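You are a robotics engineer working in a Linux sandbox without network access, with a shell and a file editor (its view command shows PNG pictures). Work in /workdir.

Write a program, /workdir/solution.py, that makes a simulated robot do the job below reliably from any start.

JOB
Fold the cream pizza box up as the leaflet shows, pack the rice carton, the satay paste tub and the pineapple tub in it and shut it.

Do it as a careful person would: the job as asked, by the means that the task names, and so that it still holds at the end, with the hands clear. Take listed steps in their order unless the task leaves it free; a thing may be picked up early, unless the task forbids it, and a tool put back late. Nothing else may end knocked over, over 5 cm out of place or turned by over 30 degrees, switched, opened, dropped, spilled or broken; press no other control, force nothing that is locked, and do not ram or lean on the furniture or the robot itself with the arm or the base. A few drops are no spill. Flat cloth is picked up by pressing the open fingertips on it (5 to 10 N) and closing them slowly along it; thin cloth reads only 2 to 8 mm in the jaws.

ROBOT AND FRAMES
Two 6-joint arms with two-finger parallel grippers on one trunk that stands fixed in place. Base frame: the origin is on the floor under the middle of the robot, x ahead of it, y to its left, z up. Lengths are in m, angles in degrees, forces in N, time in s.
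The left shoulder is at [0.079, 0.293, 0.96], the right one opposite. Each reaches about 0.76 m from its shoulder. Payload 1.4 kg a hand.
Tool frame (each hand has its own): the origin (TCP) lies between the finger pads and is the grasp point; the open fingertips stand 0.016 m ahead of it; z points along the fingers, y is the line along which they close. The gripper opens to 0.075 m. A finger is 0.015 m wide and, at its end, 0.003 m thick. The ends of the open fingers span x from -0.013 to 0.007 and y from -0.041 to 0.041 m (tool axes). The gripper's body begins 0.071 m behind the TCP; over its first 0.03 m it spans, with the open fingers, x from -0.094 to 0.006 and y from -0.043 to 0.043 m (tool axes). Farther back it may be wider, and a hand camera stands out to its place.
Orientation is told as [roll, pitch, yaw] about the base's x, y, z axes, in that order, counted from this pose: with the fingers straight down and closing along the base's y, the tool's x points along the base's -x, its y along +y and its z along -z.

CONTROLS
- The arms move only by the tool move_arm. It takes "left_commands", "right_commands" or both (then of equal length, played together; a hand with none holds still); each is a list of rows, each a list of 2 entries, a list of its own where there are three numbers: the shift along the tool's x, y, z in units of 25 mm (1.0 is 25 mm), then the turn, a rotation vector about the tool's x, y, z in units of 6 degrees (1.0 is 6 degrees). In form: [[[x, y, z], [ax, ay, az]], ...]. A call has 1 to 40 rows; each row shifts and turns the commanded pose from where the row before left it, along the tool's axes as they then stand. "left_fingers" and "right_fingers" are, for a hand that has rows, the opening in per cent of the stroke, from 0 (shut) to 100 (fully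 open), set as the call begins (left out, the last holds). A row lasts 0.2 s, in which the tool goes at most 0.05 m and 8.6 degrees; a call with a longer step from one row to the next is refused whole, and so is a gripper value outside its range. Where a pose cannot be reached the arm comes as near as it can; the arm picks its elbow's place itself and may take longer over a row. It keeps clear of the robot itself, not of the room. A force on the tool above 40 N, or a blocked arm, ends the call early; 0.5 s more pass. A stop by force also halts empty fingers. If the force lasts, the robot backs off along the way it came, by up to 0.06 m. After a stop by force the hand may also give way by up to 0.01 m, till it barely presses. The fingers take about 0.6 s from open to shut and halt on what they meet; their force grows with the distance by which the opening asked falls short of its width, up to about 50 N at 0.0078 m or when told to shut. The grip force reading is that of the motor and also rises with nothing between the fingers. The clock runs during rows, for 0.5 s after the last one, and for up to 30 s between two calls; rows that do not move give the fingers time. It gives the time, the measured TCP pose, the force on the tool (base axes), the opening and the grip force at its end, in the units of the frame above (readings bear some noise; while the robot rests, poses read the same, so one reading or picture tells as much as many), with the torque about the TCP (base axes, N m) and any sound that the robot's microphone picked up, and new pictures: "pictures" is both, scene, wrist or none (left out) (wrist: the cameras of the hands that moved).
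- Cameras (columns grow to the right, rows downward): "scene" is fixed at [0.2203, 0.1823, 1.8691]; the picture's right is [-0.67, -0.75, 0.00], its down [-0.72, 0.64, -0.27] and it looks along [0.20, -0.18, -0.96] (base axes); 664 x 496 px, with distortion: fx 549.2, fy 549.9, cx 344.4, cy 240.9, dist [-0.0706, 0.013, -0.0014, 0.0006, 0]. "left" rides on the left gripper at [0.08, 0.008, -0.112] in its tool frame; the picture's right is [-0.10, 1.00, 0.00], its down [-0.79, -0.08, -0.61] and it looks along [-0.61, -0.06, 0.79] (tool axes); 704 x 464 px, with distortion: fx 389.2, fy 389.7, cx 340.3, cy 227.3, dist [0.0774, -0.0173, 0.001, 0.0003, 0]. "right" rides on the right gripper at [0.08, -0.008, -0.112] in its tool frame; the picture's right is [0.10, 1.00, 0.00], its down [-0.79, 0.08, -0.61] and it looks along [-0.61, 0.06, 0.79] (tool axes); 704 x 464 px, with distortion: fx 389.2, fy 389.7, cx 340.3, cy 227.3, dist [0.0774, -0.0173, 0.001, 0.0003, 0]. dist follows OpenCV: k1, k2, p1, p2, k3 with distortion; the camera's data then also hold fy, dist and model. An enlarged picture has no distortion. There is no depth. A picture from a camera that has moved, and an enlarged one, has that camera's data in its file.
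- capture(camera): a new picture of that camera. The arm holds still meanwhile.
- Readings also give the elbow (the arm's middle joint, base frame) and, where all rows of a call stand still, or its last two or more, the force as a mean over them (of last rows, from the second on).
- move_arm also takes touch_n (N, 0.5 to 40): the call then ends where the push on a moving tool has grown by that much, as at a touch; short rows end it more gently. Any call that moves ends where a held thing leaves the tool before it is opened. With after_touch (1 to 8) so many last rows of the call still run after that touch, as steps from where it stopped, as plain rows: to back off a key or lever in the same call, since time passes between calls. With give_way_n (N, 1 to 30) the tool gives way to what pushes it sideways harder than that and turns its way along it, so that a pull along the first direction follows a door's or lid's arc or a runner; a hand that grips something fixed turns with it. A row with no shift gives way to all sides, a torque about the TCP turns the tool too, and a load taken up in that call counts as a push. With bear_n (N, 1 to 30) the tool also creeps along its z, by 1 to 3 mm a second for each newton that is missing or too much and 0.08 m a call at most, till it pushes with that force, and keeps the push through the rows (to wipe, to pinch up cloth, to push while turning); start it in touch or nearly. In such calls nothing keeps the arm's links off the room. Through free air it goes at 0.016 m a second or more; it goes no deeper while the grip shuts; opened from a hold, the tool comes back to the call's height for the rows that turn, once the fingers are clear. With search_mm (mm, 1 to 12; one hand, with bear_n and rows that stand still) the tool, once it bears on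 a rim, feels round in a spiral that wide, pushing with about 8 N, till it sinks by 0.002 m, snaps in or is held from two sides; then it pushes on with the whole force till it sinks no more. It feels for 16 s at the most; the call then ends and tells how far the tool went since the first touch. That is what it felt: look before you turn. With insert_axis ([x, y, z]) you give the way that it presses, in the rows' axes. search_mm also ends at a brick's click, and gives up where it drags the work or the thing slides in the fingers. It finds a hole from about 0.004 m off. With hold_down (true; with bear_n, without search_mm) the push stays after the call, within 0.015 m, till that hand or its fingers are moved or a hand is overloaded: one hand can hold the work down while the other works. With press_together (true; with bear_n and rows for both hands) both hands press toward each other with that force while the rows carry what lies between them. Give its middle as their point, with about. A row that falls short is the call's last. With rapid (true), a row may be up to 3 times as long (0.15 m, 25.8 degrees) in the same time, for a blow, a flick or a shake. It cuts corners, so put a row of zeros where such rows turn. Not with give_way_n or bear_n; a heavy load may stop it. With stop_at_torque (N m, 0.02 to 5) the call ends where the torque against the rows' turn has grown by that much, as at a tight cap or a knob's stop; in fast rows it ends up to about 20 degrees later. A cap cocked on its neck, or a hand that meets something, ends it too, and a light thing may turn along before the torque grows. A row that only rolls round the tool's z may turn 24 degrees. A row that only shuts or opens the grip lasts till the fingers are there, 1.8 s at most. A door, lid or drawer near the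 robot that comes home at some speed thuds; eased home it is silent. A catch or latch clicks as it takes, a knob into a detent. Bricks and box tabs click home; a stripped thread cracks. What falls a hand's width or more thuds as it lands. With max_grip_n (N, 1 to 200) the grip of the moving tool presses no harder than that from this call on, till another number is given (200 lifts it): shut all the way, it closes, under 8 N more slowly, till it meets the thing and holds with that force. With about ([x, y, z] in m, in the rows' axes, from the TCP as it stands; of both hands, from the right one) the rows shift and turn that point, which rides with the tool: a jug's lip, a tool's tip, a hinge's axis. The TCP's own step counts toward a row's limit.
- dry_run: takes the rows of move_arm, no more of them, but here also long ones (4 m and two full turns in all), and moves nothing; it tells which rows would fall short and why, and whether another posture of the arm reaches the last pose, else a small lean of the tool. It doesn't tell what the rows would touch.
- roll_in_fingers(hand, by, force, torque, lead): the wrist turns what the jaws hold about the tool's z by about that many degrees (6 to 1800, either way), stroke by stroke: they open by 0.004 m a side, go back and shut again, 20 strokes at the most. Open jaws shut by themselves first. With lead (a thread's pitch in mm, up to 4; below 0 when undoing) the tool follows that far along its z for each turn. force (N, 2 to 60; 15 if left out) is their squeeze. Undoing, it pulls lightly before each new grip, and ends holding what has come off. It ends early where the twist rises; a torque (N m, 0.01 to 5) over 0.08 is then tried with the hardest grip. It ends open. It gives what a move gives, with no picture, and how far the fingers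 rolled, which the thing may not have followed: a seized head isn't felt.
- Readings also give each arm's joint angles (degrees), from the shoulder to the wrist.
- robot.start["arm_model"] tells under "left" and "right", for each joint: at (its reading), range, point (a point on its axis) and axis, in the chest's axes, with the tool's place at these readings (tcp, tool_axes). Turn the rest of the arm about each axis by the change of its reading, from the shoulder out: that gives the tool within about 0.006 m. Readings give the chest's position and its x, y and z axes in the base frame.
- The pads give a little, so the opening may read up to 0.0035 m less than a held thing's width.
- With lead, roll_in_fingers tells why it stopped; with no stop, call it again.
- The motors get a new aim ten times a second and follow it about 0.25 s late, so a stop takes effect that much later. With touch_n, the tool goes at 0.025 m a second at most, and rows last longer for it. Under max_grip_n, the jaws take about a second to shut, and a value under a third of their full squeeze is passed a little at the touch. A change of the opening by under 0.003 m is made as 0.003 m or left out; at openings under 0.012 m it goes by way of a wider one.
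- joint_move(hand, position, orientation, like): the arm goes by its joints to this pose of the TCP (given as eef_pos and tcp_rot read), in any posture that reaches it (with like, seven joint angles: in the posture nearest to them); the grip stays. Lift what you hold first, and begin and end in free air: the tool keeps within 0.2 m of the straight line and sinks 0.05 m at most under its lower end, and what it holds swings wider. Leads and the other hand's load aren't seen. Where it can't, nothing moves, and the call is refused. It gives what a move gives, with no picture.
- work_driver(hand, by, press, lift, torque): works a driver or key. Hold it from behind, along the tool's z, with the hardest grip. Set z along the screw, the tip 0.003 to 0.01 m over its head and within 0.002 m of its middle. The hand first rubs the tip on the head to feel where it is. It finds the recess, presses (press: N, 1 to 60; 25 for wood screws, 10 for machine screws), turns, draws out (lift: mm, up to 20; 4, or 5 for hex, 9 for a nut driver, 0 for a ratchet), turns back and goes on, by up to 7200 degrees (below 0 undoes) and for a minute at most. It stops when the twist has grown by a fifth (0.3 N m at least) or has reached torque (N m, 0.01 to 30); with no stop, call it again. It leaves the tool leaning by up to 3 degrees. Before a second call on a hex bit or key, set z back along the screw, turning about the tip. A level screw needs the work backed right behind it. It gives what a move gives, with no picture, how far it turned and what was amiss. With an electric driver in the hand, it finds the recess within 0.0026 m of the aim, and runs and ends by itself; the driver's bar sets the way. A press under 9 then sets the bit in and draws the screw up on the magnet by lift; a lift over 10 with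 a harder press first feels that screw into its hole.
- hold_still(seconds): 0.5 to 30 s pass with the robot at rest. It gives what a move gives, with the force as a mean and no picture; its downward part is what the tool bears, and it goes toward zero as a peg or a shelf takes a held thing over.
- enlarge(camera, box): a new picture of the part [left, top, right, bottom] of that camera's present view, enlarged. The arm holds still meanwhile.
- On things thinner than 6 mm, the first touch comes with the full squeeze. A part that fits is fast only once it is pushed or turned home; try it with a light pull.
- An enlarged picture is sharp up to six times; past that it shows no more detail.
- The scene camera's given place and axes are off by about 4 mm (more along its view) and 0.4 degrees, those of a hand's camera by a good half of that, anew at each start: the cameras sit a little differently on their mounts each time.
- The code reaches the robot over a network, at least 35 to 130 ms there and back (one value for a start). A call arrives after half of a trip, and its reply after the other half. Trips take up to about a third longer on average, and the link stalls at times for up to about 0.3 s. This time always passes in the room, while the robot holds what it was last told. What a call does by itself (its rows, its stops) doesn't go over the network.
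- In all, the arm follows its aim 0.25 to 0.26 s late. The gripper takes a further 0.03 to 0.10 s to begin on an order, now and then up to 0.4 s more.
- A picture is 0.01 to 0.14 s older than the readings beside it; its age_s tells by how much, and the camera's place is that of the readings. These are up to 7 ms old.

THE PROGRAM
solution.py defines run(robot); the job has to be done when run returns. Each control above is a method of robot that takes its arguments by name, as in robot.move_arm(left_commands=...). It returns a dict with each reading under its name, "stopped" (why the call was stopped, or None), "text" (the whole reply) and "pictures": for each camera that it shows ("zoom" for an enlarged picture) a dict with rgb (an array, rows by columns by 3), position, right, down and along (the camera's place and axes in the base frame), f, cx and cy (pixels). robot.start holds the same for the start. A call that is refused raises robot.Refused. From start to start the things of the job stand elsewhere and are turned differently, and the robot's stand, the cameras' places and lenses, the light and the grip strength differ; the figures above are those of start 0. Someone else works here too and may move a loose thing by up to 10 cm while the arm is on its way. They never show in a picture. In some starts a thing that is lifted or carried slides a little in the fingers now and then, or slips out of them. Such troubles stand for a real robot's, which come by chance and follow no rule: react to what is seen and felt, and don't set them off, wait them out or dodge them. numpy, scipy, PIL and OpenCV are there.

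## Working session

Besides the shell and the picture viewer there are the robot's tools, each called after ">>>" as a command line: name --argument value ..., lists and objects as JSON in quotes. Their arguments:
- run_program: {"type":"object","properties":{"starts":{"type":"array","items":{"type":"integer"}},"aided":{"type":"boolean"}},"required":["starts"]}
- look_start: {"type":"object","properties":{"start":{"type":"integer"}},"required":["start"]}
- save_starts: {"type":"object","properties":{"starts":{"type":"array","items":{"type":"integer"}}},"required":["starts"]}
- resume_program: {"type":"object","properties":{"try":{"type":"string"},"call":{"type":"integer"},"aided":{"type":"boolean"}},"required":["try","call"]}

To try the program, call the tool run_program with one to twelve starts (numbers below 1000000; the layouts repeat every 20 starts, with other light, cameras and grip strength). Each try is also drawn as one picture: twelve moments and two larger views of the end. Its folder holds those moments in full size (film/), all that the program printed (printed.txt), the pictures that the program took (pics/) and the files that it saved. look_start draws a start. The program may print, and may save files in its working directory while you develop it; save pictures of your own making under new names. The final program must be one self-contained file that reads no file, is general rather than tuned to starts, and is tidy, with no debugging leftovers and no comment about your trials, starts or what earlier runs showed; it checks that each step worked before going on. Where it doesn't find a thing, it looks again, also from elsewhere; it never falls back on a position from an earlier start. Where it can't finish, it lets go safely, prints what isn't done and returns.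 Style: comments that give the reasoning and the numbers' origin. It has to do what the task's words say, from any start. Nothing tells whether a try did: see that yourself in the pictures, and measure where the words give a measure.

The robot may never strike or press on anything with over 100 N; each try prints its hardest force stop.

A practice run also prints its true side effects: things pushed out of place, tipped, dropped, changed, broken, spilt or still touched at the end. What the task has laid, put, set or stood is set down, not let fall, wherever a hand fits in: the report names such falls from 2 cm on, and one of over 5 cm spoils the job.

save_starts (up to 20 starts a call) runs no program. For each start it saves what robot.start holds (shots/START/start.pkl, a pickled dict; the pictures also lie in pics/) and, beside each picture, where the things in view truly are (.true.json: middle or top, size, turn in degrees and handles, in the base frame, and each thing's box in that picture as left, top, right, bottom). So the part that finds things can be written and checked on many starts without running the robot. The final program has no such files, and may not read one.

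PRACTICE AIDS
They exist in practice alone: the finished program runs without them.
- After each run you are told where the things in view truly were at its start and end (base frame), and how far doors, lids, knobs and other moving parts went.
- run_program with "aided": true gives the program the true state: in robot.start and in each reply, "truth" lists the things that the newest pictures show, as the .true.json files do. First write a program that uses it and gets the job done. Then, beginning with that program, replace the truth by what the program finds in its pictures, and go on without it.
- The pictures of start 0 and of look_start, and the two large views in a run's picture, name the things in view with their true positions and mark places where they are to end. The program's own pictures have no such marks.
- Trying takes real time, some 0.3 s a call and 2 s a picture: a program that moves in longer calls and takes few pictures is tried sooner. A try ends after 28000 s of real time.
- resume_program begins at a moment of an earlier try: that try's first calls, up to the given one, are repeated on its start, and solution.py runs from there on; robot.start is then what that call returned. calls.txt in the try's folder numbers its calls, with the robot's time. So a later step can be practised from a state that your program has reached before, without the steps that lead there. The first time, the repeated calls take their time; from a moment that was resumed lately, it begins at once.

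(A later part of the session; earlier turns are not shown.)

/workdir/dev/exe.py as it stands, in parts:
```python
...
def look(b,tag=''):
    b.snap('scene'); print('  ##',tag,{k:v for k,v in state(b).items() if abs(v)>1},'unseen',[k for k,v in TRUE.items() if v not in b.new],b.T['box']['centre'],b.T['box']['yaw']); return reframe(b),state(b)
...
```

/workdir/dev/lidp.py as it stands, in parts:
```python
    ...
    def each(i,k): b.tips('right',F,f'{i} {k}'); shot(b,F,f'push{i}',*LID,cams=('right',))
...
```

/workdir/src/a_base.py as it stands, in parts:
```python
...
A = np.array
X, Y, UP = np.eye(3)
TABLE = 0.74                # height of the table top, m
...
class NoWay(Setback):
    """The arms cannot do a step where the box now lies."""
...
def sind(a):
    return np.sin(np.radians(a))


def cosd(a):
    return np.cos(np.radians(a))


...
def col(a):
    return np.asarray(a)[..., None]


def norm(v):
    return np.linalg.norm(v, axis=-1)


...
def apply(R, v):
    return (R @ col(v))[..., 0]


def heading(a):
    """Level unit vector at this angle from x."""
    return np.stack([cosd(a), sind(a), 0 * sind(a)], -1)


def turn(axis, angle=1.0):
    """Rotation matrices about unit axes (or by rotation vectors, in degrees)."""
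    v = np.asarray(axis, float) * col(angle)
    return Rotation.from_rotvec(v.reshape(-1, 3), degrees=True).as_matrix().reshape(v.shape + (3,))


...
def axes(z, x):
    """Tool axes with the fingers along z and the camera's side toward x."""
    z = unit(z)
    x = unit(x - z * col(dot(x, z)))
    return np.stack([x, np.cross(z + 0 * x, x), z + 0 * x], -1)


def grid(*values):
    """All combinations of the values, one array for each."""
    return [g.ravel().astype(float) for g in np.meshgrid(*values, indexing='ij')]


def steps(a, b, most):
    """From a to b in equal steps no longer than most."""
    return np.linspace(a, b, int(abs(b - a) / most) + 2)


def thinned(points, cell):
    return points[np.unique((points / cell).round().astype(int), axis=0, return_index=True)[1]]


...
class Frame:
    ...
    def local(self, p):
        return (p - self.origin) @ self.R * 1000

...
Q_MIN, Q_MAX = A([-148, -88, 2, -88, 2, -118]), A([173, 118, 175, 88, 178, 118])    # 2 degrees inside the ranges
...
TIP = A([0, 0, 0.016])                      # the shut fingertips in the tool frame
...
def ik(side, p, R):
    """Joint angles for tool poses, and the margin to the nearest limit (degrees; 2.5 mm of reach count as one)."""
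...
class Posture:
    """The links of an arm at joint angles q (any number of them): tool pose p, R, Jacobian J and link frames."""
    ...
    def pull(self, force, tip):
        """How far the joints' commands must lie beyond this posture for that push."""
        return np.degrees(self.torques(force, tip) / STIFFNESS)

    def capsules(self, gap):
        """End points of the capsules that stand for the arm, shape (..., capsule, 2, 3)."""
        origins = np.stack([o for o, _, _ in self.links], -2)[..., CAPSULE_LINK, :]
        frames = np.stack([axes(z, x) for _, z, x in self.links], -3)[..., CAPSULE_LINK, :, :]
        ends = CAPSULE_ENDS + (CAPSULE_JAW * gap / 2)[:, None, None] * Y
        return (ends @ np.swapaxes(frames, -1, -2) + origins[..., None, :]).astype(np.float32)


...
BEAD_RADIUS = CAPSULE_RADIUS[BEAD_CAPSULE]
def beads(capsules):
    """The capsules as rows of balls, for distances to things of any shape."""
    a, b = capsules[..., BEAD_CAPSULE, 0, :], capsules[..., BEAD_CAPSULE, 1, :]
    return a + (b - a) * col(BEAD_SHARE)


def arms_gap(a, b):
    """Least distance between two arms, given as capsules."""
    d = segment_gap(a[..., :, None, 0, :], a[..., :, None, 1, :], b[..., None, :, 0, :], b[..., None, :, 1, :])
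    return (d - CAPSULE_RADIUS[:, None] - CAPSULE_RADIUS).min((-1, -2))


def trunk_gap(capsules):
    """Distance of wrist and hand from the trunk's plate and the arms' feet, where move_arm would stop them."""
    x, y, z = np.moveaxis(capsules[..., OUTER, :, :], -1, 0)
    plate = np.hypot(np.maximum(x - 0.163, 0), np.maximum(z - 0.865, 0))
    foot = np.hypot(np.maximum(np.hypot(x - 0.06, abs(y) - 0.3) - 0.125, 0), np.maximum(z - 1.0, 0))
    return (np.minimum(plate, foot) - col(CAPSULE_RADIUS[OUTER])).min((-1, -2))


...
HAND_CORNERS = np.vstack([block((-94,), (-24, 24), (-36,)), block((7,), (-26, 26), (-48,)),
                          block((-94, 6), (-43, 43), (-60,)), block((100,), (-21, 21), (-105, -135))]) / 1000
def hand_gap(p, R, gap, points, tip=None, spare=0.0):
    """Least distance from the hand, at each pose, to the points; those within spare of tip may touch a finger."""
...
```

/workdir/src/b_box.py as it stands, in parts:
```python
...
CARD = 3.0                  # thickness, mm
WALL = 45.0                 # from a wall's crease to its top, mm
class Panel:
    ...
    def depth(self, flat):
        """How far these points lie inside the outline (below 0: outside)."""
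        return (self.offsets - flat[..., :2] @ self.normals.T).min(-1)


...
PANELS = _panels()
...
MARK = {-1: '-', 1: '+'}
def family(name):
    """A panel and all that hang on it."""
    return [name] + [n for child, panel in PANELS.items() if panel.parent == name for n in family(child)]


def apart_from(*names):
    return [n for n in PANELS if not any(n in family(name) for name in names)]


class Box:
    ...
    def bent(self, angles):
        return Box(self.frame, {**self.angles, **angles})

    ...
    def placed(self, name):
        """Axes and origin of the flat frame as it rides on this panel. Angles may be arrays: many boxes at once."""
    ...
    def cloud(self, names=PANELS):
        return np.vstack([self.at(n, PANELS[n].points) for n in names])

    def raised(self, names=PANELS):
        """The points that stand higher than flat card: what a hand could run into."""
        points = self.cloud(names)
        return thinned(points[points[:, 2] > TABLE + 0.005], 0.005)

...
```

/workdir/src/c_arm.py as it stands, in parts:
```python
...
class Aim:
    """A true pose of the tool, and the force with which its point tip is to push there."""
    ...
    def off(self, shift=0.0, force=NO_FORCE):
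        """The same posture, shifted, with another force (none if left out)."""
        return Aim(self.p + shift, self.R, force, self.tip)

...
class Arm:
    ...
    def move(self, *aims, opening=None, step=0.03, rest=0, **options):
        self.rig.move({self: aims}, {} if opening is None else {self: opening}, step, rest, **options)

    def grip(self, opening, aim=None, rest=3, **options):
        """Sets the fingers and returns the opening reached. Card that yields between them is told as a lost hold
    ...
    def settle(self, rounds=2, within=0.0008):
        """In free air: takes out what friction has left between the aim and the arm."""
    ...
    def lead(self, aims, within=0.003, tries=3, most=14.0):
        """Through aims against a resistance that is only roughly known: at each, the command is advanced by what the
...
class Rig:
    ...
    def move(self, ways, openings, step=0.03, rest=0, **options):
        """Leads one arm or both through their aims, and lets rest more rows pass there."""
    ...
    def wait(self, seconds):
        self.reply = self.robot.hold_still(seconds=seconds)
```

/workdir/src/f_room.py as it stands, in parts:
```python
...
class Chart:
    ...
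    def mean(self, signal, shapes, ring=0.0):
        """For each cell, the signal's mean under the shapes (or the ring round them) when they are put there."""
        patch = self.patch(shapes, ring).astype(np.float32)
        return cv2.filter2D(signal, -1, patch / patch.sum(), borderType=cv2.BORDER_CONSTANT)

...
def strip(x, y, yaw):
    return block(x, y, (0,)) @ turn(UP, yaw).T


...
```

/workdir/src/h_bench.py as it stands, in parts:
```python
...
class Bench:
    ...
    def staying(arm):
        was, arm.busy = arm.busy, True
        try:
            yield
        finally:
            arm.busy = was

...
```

```bash
cd /workdir; cat > src/i_ways.py <<'E'


# ------------------------------------------------------------------------------------ choosing hands and postures
# Each step says where a fingertip has to go and how hard it has to push. Which hand does it, and how that hand is
# turned, is chosen among some thousand candidates, since two hands at one small box leave little room.

def upright_hands(frame, leans, towards, spins, places=(0,)):
    """Tool axes with the camera's side toward spin, leaned toward a direction; with the lean and place of each."""
    lean, toward, spin, place = grid(leans, towards, spins, places)
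    keep = (lean > 0) | (toward == towards[0])
    lean, toward, spin, place = lean[keep], toward[keep] + frame.place[2], spin[keep] + frame.place[2], place[keep]
    return turn(heading(toward + 90), lean) @ axes(-UP, heading(spin)), lean, place.astype(int)


class Pads:
    """Candidate postures in which one finger's pad faces along the level direction d.

    tilt: how far the fingers point along d; lean: how far the hand leans aside, camera low; place: a free number.
    """

    def __init__(self, d, opening, tilts, leans, places=(0,), sides=(-1, 1)):
        self.tilt, self.lean, side, self.place = grid(tilts, leans, sides, places)
        z, x = d * col(sind(self.tilt)) - UP * col(cosd(self.tilt)), col(side) * np.cross(UP, d)
        c, s = col(cosd(self.lean)), col(sind(self.lean))
        self.R = axes(z * c - x * s, x * c + z * s)
        self.tip = np.c_[0.005 * np.sign(self.lean), -np.sign(self.R[:, :, 1] @ d) * opening / 2, 0.015 + 0 * side]


class Way:
    """One arm's part in a step: it comes through the air to hover, works through the aims and ends at exit."""

    def __init__(self, arm, opening, aims, cost):
        self.arm, self.opening, self.cost = arm, opening, cost
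        self.hover, *self.aims, self.exit = aims


class Ways:
    """Of the candidates (first axis) for leading the tool point tip through points (second axis), those that the arm
    can go, cheapest first.

    It begins at enter from the first point, and ends at leave[1] from point number leave[0]. card: points of the
    box that the hand has to keep clear of, except within spare of the tip. but: an item that it may touch.
    """

    def __init__(self, arm, room, R, tip, points, forces, cost, opening=0.0, enter=0.03 * UP, leave=(0, 0.03 * UP),
                 card=NO_LOAD, spare=0.0, clear=0.003, but=None):
        shape = len(R), points.shape[-2], 3
        rows = np.r_[0, :shape[1], leave[0]]
        R = np.broadcast_to(R if R.ndim == 4 else R[:, None], shape + (3,))[:, rows]
        tip, points, forces = (np.broadcast_to(v, shape)[:, rows] for v in (tip[..., None, :], points, forces))
        points[:, 0] += enter
        points[:, -1] += leave[1]
        forces[:, [0, -1]] = 0
        p = points - apply(R, tip)
        q, margin = ik(arm.side, p, R)
        low = (p[..., 2:] + R[..., 2, :] @ HAND_CORNERS.T).min((1, 2)) - TABLE
        i = np.flatnonzero((margin.min(1) > 5) & (low > 0.012))
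        posture = Posture(arm.side, q[i])
        pushed = q[i] + posture.pull(forces[i], tip[i])
        beyond = Posture(arm.side, pushed)
        margin = np.minimum(margin[i], np.minimum(pushed - Q_MIN, Q_MAX - pushed).min(-1) + 3).min(1)
        offset = norm(beyond.p - p[i]).max(1)       # move_arm takes a command 0.11 m ahead of the arm for a blockage
        bodies = np.stack([posture.capsules(opening), beyond.capsules(opening)], 1)
        cost = (cost + np.zeros(len(p)))[i] + 0.3 * np.maximum(15 - margin, 0) + 30 * offset
        k = np.flatnonzero((margin > 5) & (offset < 0.108) & (trunk_gap(bodies).min((1, 2)) > 0))
        k = k[np.argsort(cost[k])][:1200]
        k = k[(room.gap(beads(bodies[k, 0]), but) - BEAD_RADIUS).min((1, 2)) > 0.004]
        for part in np.array_split(card[np.argsort(-card[:, 2])], len(card) // 150 + 1):
            for j in range(1, shape[1] + 1):
                at = i[k], j
                k = k[hand_gap(p[at], R[at], opening, part, tip[at], spare) > clear]
        self.arm, self.opening, self.cost, self.bodies = arm, opening, cost[k], bodies[k]
        self.poses = [v[i[k]] for v in (p, R, forces, tip)]

    def __getitem__(self, k):
        return Way(self.arm, self.opening, [Aim(*v) for v in zip(*(v[k] for v in self.poses))], self.cost[k])


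def pair(options, together=False):
    """The cheapest two ways, one for each arm, that keep apart: by 12 mm if possible.

    The second arm stands at its one aim while the first works, unless they move together.
    """
    best, found = 40, None
    for first, second in options:
        last = first.bodies.shape[2] - 1
        rows = sorted(range(last + 1), key=lambda j: j not in (last - 1, last // 2))
        checks = [(kind, j, j if together else 1) for j in rows for kind in (0, 1)] + [(0, last, -1)]
        for w, own in enumerate(first.cost[:20]):
            left, gap = np.arange(len(second.cost)), np.ones(len(second.cost))
            for kind, j, k in checks + [(None,) * 3]:
                cost = own + second.cost[left] + 1000 * np.maximum(0.012 - gap, 0)
                keep = (cost < best) & (gap > 0.002)
                left, gap, cost = left[keep], gap[keep], cost[keep]
                if not len(left):
                    break
                if kind is None:
                    best, found = cost.min(), (first[w], second[left[cost.argmin()]])
                    found[0].cost = best
                else:
                    gap = np.minimum(gap, arms_gap(second.bodies[left, kind, k], first.bodies[w, kind, j]))
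    if not found:
        raise NoWay('the two hands find no room')
    return found


def cheapest(*options):
    options = [ways for ways in options if len(ways.cost)]
    if not options:
        raise NoWay('no posture reaches')
    return min(options, key=lambda ways: ways.cost[0])[0]


def holds(arm, room, frame, spots, force, card, leans=(0, 15, 30, 45)):
    """Ways to hold the box down with shut fingertips at one of the spots: x, y (mm) and a cost."""
    R, lean, place = upright_hands(frame, leans, range(0, 360, 45), range(0, 360, 30), range(len(spots)))
    x, y, cost = A(spots, float)[place].T
    return Ways(arm, room, R, TIP, frame.at(np.c_[x, y, CARD + 0 * x])[:, None], force, cost + 0.02 * lean,
                card=thinned(card[card[:, 2] > TABLE + 0.005], 0.006), clear=0.005)


@contextmanager
def held_down(bench, hold):
    """One hand presses the box on the table for as long as the other works."""
    arm, aim = hold.arm, hold.aims[0]
    bench.go(arm, hold.hover, 0.0)
    bench.confirm(arm)
    arm.move(aim.off(0.008 * UP))
    arm.settle()
    arm.move(aim.off(), aim.off(force=-5 * UP), step=0.004)
    arm.move(aim, step=0.01)
    with bench.staying(arm):
        yield
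    arm.move(aim.off(force=-2 * UP), hold.exit, step=0.012)


def catch_edge(bench, way, out, flat):
    """Sets a fingertip down beside a cut edge, on the table if the card lies flat, and brings its pad to bear on it."""
    arm, aim, down = way.arm, way.aims[0], -2.0 * UP * flat
    bench.go(arm, way.hover, way.opening)
    arm.move(aim.off(BESIDE * out + 0.008 * UP))
    arm.settle()
    arm.move(aim.off(BESIDE * out), aim.off(BESIDE * out, down), step=0.003)
    arm.move(aim.off(force=aim.force + down), step=0.004)


def ease_back(way, to, out):
    """Lets the card spring back slowly as far as aim number to, and leaves it sideways."""
    aims = [aim.off(force=aim.force / 2) for aim in way.aims[:to:-1]]
    way.arm.move(*aims, way.aims[to].off(AWAY * out), way.exit, step=0.02)


BESIDE, AWAY = 0.009, 0.018     # m from an edge at which a finger comes down and goes up: over twice the aiming error
LEANS = (0, 15, 30, 42)
E
cat > src/j_tray.py <<'E'


# ------------------------------------------------------------------------------------------------ folding the tray
# A crease keeps about 0.58 of what it has been bent beyond 14 degrees. The long ones take about 0.25 N m, an ear's
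# 0.07 N m; the forces below are these over the lever, plus what keeps a pad from slipping (friction about 1).

def plan_tip(bench, box, s):
    """A flat side is too short to be lifted by its edge against its crease. So it is held down instead, and the whole
    blank is swung up about that crease by the opposite edge, at five times the lever."""
    frame, far, rise = box.frame, 'side' + MARK[-s], A([0, 3, 6, 10, 15, 21, 28, 35, 42, 50])
    d, pivot, swing = s * frame.ex, frame.at(s * 81.5, 0, 1.5), turn(s * frame.ey, rise)
    rest = box.cloud(apart_from('side' + MARK[s])) - pivot
    card = np.vstack([pivot + rest @ turn(s * frame.ey, a).T for a in (25, 58)])
    pads = Pads(d, 0.06, (8, 14), LEANS, (-70, -30, 15, 60))
    edge = box.at(far, np.c_[-s * 126.3 + 0 * pads.place, pads.place, 1 + 0 * pads.place])
    points = pivot + apply(swing, (edge - pivot)[:, None]) - UP * np.clip(0.0448 * sind(box[far]), 0, 0.01)
    forces = apply(swing, d * col(np.interp(rise, (20, 50), (7, 4))) + UP * col(np.minimum(2, rise / 5)))
    cost = 0.05 * abs(pads.tilt - 14) + 0.03 * pads.lean + 0.015 * abs(pads.place - 20)
    spots = [(s * 94, y, 0.02 * abs(y - 30)) for y in (-60, -30, 0, 30, 60)]
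    return pair((Ways(arm, bench.room, pads.R, pads.tip, points, forces, cost, 0.06, 0.03 * UP - BESIDE * d,
                      (3, 0.04 * UP - AWAY * d)), holds(arm.other, bench.room, frame, spots, -20 * UP, card))
                for arm in bench.arms)


def tip_blank(bench, s):
    way, hold = planned(bench, plan_tip, s)
    out, side = -s * bench.box.frame.ex, 'side' + MARK[s]
    with held_down(bench, hold):
        catch_edge(bench, way, out, bench.box['side' + MARK[-s]] < 5)
        way.arm.move(*way.aims[1:], step=0.01, rest=5)
        ease_back(way, 3, out)
    bench.look({side: (0, 21, 45)})


def plan_side(bench, box, s):
    """A pad takes the side's edge from outside, then its face, and lays it nearly flat on the base."""
    frame, side, out = box.frame, 'side' + MARK[s], s * box.frame.ex
    angles = np.r_[np.arange(box[side], 171, 12), 176]
    along, normal = out * col(cosd(angles)) + UP * col(sind(angles)), UP * col(cosd(angles)) - out * col(sind(angles))
    edge = 44.8 * along - 1.5 * normal - (UP + sind(8) * out) * col(np.interp(angles, (60, 90), (16, 9)))
    face = col(np.interp(angles, (90, 130, 176), (36, 38, 36))) * along - 2.5 * normal
    path = edge + (face - edge) * col(np.clip((angles - 78) / 12, 0, 1))
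    path[:, 2] = np.maximum(path[:, 2], 0.5)
    forces = col(np.interp(angles, (60, 100), (6, 7.5))) * normal - col(np.interp(angles, (20, 60), (4, 0))) * along
    others = box.raised(apart_from(side))
    card = np.vstack([others] + [box.bent({side: a}).cloud(family(side)) for a in (90, 115, 140, 170)])
    options, sprung = [], int(np.searchsorted(angles, 88))
    for arm in bench.arms:      # each hand keeps to its own end of the box
        pads = Pads(-out, 0.045, (4, 8, 12), LEANS, (20, 45, 65))
        points = frame.at(s * 81.5, 0, 1.5) + (path + (arm.side * col(pads.place) * frame.ey)[:, None]) / 1000
        cost = 0.1 * abs(pads.tilt - 8) + 0.02 * pads.lean + 0.02 * pads.place
        spots = [(s * x, -arm.side * y, 0.03 * y + 0.04 * (15 - x)) for x in (15, -10) for y in (15, 40, 65)]
        options.append((Ways(arm, bench.room, pads.R, pads.tip, points, forces, cost, 0.045, 0.03 * UP + 0.012 * out,
                             (sprung, 0.04 * UP + AWAY * out), others, 0.014, 0.002),
                        holds(arm.other, bench.room, frame, spots, 4 * out - 22 * UP, card)))
    return *pair(options), sprung


def raise_side(bench, s):
    way, hold, sprung = planned(bench, plan_side, s)
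    arm, first, out = way.arm, way.aims[0], s * bench.box.frame.ex
    with held_down(bench, hold):
        bench.go(arm, way.hover, way.opening)
        arm.move(first.off(0.012 * out))
        arm.settle()
        arm.move(first.off(force=-4 * out), step=0.005)
        arm.lead(way.aims)
        arm.move(way.aims[-1].off(force=-14 * UP), step=0.01, rest=5)
        arm.move(*[aim.off() for aim in way.aims[:sprung:-1]], way.aims[sprung].off(AWAY * out), way.exit, step=0.012)
    # Pressed on the front and back walls, the ears have been bent outward.
    bench.look({'side' + MARK[s]: (5, 83, 110)}, *({end + ' ear' + MARK[s]: (-50, -31, 10)} for end in ('front', 'back')))


# The shut fingers' edges, as points about the tip (mm): whichever of them leads is what meets a panel.
FINGER_EDGES = np.vstack([np.linspace((x, s * y, 0), (far, s * wide, back), 34) for s in (-1, 1) for x, y, far, wide, back in
                          ((6, 3, 7, 25, -68), (-6, 3, -94, 20, -51), (0, 3, -30, 25, -68), (-6, 0, -94, 0, -51))])


def plan_ear(bench, box, ear):
    """Shut fingertips sweep the ear round from outside, low down, so that they do not tip the side outward."""
    frame, s, end = box.frame, 1 if ear[-1] == '+' else -1, 1 if 'back' in ear else -1
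    angles = steps(min(box[ear], 60) - 16, 156, 20)
    R, lean, follow = upright_hands(frame, (0, 12, 24, 36), range(0, 360, 30), range(0, 360, 20), range(4))
    R = turn(UP, s * end * 0.3 * np.outer(follow, angles - 70)) @ R[:, None]
    reachable = [ik(arm.side, frame.at(s * 60, end * 80, 35), R[:, [0, -1]])[1].min(1) > -15 for arm in bench.arms]
    R, lean, follow = (v[np.any(reachable, 0)] for v in (R, lean, follow))
    spot, swept = A([s * 95, end * 124, 0]), box.bent({ear: angles})
    panel_axes = swept.placed(ear)[0]
    edges = (FINGER_EDGES @ np.swapaxes(np.swapaxes(panel_axes, 1, 2) @ R, -1, -2) + spot).astype(np.float32)
    leading = np.where(PANELS[ear].depth(edges) > 0, edges[..., 2], -99).argmax(-1)
    contact = np.take_along_axis(edges, leading[..., None, None], 2)[:, :, 0]
    points = swept.at(ear, spot) - contact[..., 2:] * panel_axes[..., 2] / 1000
    lever = abs(contact[..., 1]) - 83.5
    tipping = (abs(contact[..., 0]) - 81.5) / np.maximum(lever, 1) * cosd(angles)   # torque on the side per that on the ear
    cost = 6 * np.maximum(tipping.max(1) - 0.35, 0) + 1.5 * np.maximum(-tipping.min(1) - 0.35, 0) + \
        0.1 * contact[..., 2].mean(1) + 0.01 * lean + 0.15 * follow
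    keep, sprung = (lever.min(1) > 18) & (cost < 9), int(np.searchsorted(angles, 58))
    others = box.raised(apart_from(ear))
    card = np.vstack([others] + [box.bent({ear: a}).cloud([ear]) for a in (60, 110, 150)])
    spots = [(x, -end * y, 0.005 * abs(y - 50) + 0.01 * abs(x)) for x in (-35, 0, 35) for y in (15, 50, 108)]
    return *pair((Ways(arm, bench.room, R[keep], TIP, points[keep], 1.5 * panel_axes[..., 2], cost[keep], 0.0, 0.05 * UP,
                       (sprung, 0.05 * UP), others), holds(arm.other, bench.room, frame, spots, -12 * UP, card, (0, 20, 40)))
                 for arm in bench.arms), sprung


def fold_ear(bench, ear):
    way, hold, sprung = planned(bench, plan_ear, ear)
    arm, side = way.arm, PANELS[ear].parent
    with held_down(bench, hold):
        bench.go(arm, way.hover, 0.0)
        arm.move(way.aims[0].off())
        arm.settle(1)
        arm.lead(way.aims[1:], tries=2)
        bench.rig.wait(5)       # the crease gives a little more while it is held
        arm.move(*[aim.off() for aim in way.aims[sprung:][::-1]], way.exit, step=0.02)
    bench.look({side: (bench.box[side] - 25, bench.box[side] - 4, bench.box[side] + 8), ear: (-45, 88, 115)})


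def plan_front(bench, box):
    """The front is lifted by the side edge of its far end: a pad pushing toward the crease would buckle the strip."""
    frame, options = box.frame, []
    angles = np.r_[box['front'] + A([0, 2, 4, 7, 11, 16]), steps(box['front'] + 22, 80, 7)]
    gained = np.minimum(angles - angles[0], 14)     # the strip's two short creases give while the load builds up
    lifted = box.bent({'front': angles, 'top': box['top'] + 0.47 * gained, 'inner': box['inner'] + 0.39 * gained})
    card = np.vstack([box.raised(), box.bent({'front': 80}).cloud(family('front'))])
    spots = [(x, y, 0.03 * abs(y + 30) + 0.01 * abs(x)) for x in (-35, 0, 35) for y in (-45, -25, -5, 20)]
    sprung, out = int(np.searchsorted(angles, 33)), -frame.ex
    pads = Pads(-out, 0.07, (8, 13), LEANS)
    forces = -5 * out + (frame.ey * col(sind(angles)) + UP * col(cosd(angles))) * col(np.minimum(3.1, gained / 4))
    for arm in bench.arms:
        options.append((Ways(arm, bench.room, pads.R, pads.tip, lifted.at('inner', (-76.5, -172, 1)), forces,
                             0.05 * abs(pads.tilt - 13) + 0.03 * pads.lean, 0.07, 0.03 * UP + BESIDE * out,
                             (sprung, 0.04 * UP + AWAY * out), box.raised(apart_from('front')), 0.014, 0.002),
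                        holds(arm.other, bench.room, frame, spots, 3 * out - 20 * UP, card)))
    return *pair(options), sprung


def lift_front(bench):
    way, hold, sprung = planned(bench, plan_front)
    out = -bench.box.frame.ex
    with held_down(bench, hold):
        catch_edge(bench, way, out, bench.box['front'] < 3)
        way.arm.move(*way.aims[1:], step=0.008, rest=20)
        ease_back(way, sprung, out)
    bench.look({'front': (0, 41, 70), 'top': (-5, 0, 10)})


# y and z (mm) of the fingertip that rolls the inner wall over the ears, and its push along y and z (N).
ROLL = A([(-165, 50, 0, 0), (-140, 72, 2, 2), (-112, 84, 3, 1), (-88, 86, 3, 0), (-74, 82, 5, -2), (-62, 72, 4, -5),
          (-55, 65, 3, -6), (-61, 62, 0, -6), (-58, 53, 0, -9), (-57, 44, 0, -11), (-57, 34, 0, -9), (-58, 24, 0, -7),
          (-59, 18, 0, -6)], float)


def plan_roll(bench, box):
    """One finger pushes the front wall up and the inner wall over and down; the other is then outside the wall."""
    frame, pads = box.frame, Pads(box.frame.ey, 0.035, (0, 6), (-25, -12, 0, 12, 25), (-40, -10, 20))
    points = frame.at(np.c_[0 * ROLL[:, 0], ROLL[:, :2]]) + (col(pads.place) * frame.ex)[:, None] / 1000
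    cost = 0.2 * pads.tilt + 0.08 * abs(pads.lean) + 0.03 * abs(pads.place + 10)
    card = np.vstack([box.raised(), box.bent({'front': 90, 'top': 0, 'inner': 0}).cloud(family('front'))])
    spots = [(x, y, 0.01 * abs(y - 20) + 0.01 * abs(x)) for x in (-35, 0, 35) for y in (-5, 20, 45)]
    walls = box.raised(['side-', 'side+', 'back ear-', 'back ear+'])
    return pair((Ways(arm, bench.room, pads.R, pads.tip * [1, -1, 1], points, ROLL[:, 2:] @ [frame.ey, UP], cost, 0.035,
                      -0.02 * frame.ey, (-1, 0.07 * UP - 0.008 * frame.ey), walls, 0.014, 0.006),
                 holds(arm.other, bench.room, frame, spots, -2 * frame.ey - 14 * UP, card)) for arm in bench.arms)


def roll_front(bench):
    way, hold = planned(bench, plan_roll)
    arm, frame, clicks = way.arm, bench.box.frame, bench.rig.clicks
    with held_down(bench, hold):
        bench.go(arm, way.hover, way.opening)
        arm.move(way.aims[0])
        arm.settle()
        arm.lead(way.aims[1:], tries=2, most=18)
        last, arm.trim = way.aims[-1], np.zeros(6)
        pinch = Aim(last.p + 0.003 * UP - frame.ey * (82 + frame.local(last.p)[1]) / 1000, last.R)
        arm.grip(0.024, Aim(pinch.p + 0.006 * frame.ey, last.R, -8 * UP, last.tip))
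        arm.move(pinch.off(0.006 * frame.ey), rest=1)
        arm.grip(0.0, pinch, max_grip_n=30)
        # Pinched, the inner wall stands with its tabs on the base. Under a push from above and an easing grip it
        # creeps till they find their slots.
        for push, squeezes in ((16, (18, 13, 10, 7, 4)), (22, (30, 18, 13, 10, 7, 4))):
            for squeeze in squeezes:
                arm.grip(0.0, pinch.off(force=-push * UP), 5, max_grip_n=squeeze)
            if bench.rig.clicks > clicks:
                break
        arm.grip(0.03, pinch, max_grip_n=200)
        arm.move(pinch.off(0.05 * UP))
        if bench.rig.clicks > clicks:       # a fingertip on the wall's top seats it fully
            top = Aim.at(frame.at(frame.local(pinch.point)[0], -83, WALL + CARD), pinch.R)
            arm.grip(0.0, top.off(0.015 * UP))
            arm.settle(1)
            arm.move(top, top.off(force=-18 * UP), step=0.008, rest=3)
            arm.move(top.off(0.04 * UP), step=0.015)
    if bench.rig.clicks > clicks:
        bench.box = bench.box.bent(TRAY)
        bench.look({'front': (40, 90, 95)})
    else:
        bench.look({'front': (0, 55, 95), 'top': (0, 55, 100), 'inner': (0, 35, 100)})


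TRAY = dict.fromkeys(family('front') + family('side-') + family('side+'), 90.0)
E
```

```text
(no output)
```

```bash
cd /workdir; grep -h -A3 "## wing+0\|## flap0" runs/057_start14/log.txt runs/056_start14/log.txt | cut -c1-170 | head -12; grep -h "twist\|flap grip\|^pack\|^gap\|placed" runs/057_start14/log.txt runs/056_start14/log.txt| cut -c1-170; grep -h "" runs/058_start14/log.txt | cut -c1-150 | sed -n 1,60p
```

```text
  ## wing+0 t 691.9 back=30.2? lid=11.3 flap=1.4  wing+=0.9 box [0.  0.  1.5] 55.0 14
 l t 693.9 [105.1 224.8 114.1]  F [ 0.  2. -1.] gap 0.002 54.1
23 l t 695.7 [102.5 217.7 121.8]  F [ 0.  1. -0.] gap 0.002 53.9
      M [-0.08  0.12  0.09] rot err 1.5
--
  ## flap0 t 777.5 back=30.2? lid=11.3 flap=-4.7 wing-=86.9 wing+=88.8 box [0. 0. 1.] 0.0 0
 l t 779.5 [ -0.6 254.4 141.6] [ -0.6 255.7 139.9] F [ 1. -0.  0.] gap 0.0021 53.2
{'back': 25, 'lid': 9, 'flap': 19} l t 781.5 [ -0.1 265.7 124.9] [ -0.1 267.4 123.6] F [-2. -1.  0.] gap 0.0021 53.9
  ## flap1 t 781.5 back=30.2? lid=11.3 flap=15.1 wing-=86.9 wing+=88.8 box [0. 0. 1.] 0.0 0
twist wing+ margin 18 [0 0 0 0 0 0 0 0 0 0 0 0 0 0 0 0 0 0 0 0 0 0 0]
twist wing- margin 19 [ 0  0 -6 -6 -6 -6 -6 -6 -6 -6 -6 -6  0  0  0  0  0  0  0  0  0  0]
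flap grip (-1, 12, 0, 27, 53)
pack rice carton 19 -99.0 32
gap 0.0499
   placed [ 0. 36. 18.] -180.0 box [0.382, 0.046, 0.741] 0.0
pack pineapple tub 22 180 25
gap 0.0508
   placed [ 34. -33.  19.] -99.0 box [0.382, 0.046, 0.741] 0.0
pack satay paste tub 22 195 25
gap 0.0508
   placed [-35. -34.  19.] -114.0 box [0.382, 0.046, 0.741] 0.0
  ##  {'back': 21.2, 'lid': 11.0, 'flap': 69.0, 'side-': 89.9, 'bear-': 91.6, 'bear+': 92.6, 'wing-': 86.9, 'wing+': 88.8} unseen ['front', 'top', 'in
 r t 912.3 [-15.3 -93.1  28.8]  F [-1.  0. -1.]
70 l t 921.5 [ 25.2 165.7 154. ]  F [-2. -1. -0.]
  ## shut70 t 921.5 back=51.5 lid=17.6 flap=68.9 wing-=86.9 wing+=88.7 box [0. 0. 1.] 0.0 0
100 l t 924.7 [ 26.8  86.4 145.9]  F [ 1.  1. -1.]
  ## shut100 t 924.7 back=76.1 lid=22.2 flap=68.9 wing-=86.9 wing+=88.7 box [0. 0. 1.] 0.0 0
132 l t 927.1 [ 27.2  29.2 116.9]  F [2. 1. 1.]
  ## shut132 t 927.1 back=90.6 lid=40.0 flap=68.9 wing-=86.9 wing+=88.7 box [0. 0. 1.] 0.0 0
150 l t 931.9 [26.9 10.3 95.7]  F [-2.  2.  2.]
  ## shut150 t 931.9 back=90.6 lid=57.2 flap=68.9 wing-=87.5 wing+=88.7 box [ 0. -1.  1.] 0.0 0
163 l t 933.9 [27.   2.4 76. ]  F [1. 1. 1.]
  ## shut163 t 933.9 back=90.6 lid=71.4 flap=68.9 wing-=87.6 wing+=88.7 box [ 0. -1.  1.] 0.0 0
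 r t 935.5 [-13.1 -97.5  64.8]  F [-1. -0.  0.]
  ## pre t 936.3 back=90.6 lid=74.2 flap=68.9 wing-=87.6 wing+=88.7 box [ 0. -1.  1.] 0.0 0
0 2 r t 939.0 [-13.2 -83.2  59.8]  F [ 1. -0.  1.]
  ## push0 t 939.0 back=89.8 lid=75.4 flap=85.3 wing-=87.6 wing+=88.7 box [ 0. -1.  1.] 0.0 0
1 0 r t 940.0 [-14.5 -74.5  54.6]  F [-2. -3.  1.]
  ## push1 t 940.0 back=85.7 lid=80.2 flap=95.3 wing-=87.6 wing+=88.7 box [0. 0. 1.] 0.0 0
2 2 r t 942.6 [-15.  -64.7  51.5]  F [ 3.  1. -1.]
  ## push2 t 942.6 back=85.8 lid=80.6 flap=104.4 wing-=87.6 wing+=88.6 box [0. 5. 1.] -1.0 0
166 l t 944.0 [25.3 -1.  69. ]  F [1. 1. 2.]
 r t 944.0 [-15.3 -65.   50.9]  F [ 0. -1. -0.]
  ## shut166 t 944.0 back=86.0 lid=82.0 flap=104.2 wing-=87.6 wing+=88.6 box [0. 5. 1.] -1.0 0
169 l t 945.2 [25.  -1.4 65.2]  F [0. 1. 4.]
 r t 945.2 [-14.8 -65.9  50.6]  F [ 1. -1. -1.]
  ## shut169 t 945.2 back=86.2 lid=83.8 flap=103.6 wing-=87.6 wing+=88.5 box [0. 5. 1.] -1.0 0
172 l t 946.4 [24.9 -2.1 60.2]  F [-0.  1.  3.]
 r t 946.4 [-14.9 -67.6  49.5]  F [ 0. -2. -1.]
  ## shut172 t 946.4 back=86.5 lid=86.4 flap=99.8 wing-=87.6 wing+=88.4 box [0. 5. 1.] -2.0 0
  ## off t 948.8 back=86.6 lid=86.5 flap=90.1 wing-=87.6 wing+=88.4 box [0. 5. 1.] -2.0 0
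N4 l t 950.0 [24.8 -0.1 46.6]  F [ 1. -0.  2.]
  ## down4 t 950.0 back=87.3 lid=94.0 flap=85.6 wing-=87.6 wing+=88.2 box [0. 5. 1.] -2.0 0
N8 l t 951.4 [24.7  1.4 43.4]  F [-0.  0.  5.]
  ## down8 t 951.4 back=87.3 lid=95.0 flap=84.6 wing-=87.6 wing+=88.2 box [0. 5. 1.] -2.0 0
N12 l t 952.7 [24.2  1.5 42.3]  F [-1. -0.  9.]
  ## down12 t 952.7 back=87.3 lid=95.0 flap=84.6 wing-=87.6 wing+=88.2 box [0. 5. 1.] -2.0 0
  ## free t 957.5 back=87.3 lid=95.0 flap=84.6 wing-=87.6 wing+=88.2 box [0. 5. 1.] -2.0 0
parked ('left', 'right') 967.5
  ##  {'front': 89.3, 'top': 88.6, 'inner': 90.4, 'back': 87.3, 'lid': 95.0, 'flap': 84.6, 'side-': 89.9, 'side+': 89.6, 'fear-': 89.6, 'bear-': 89.4,
```

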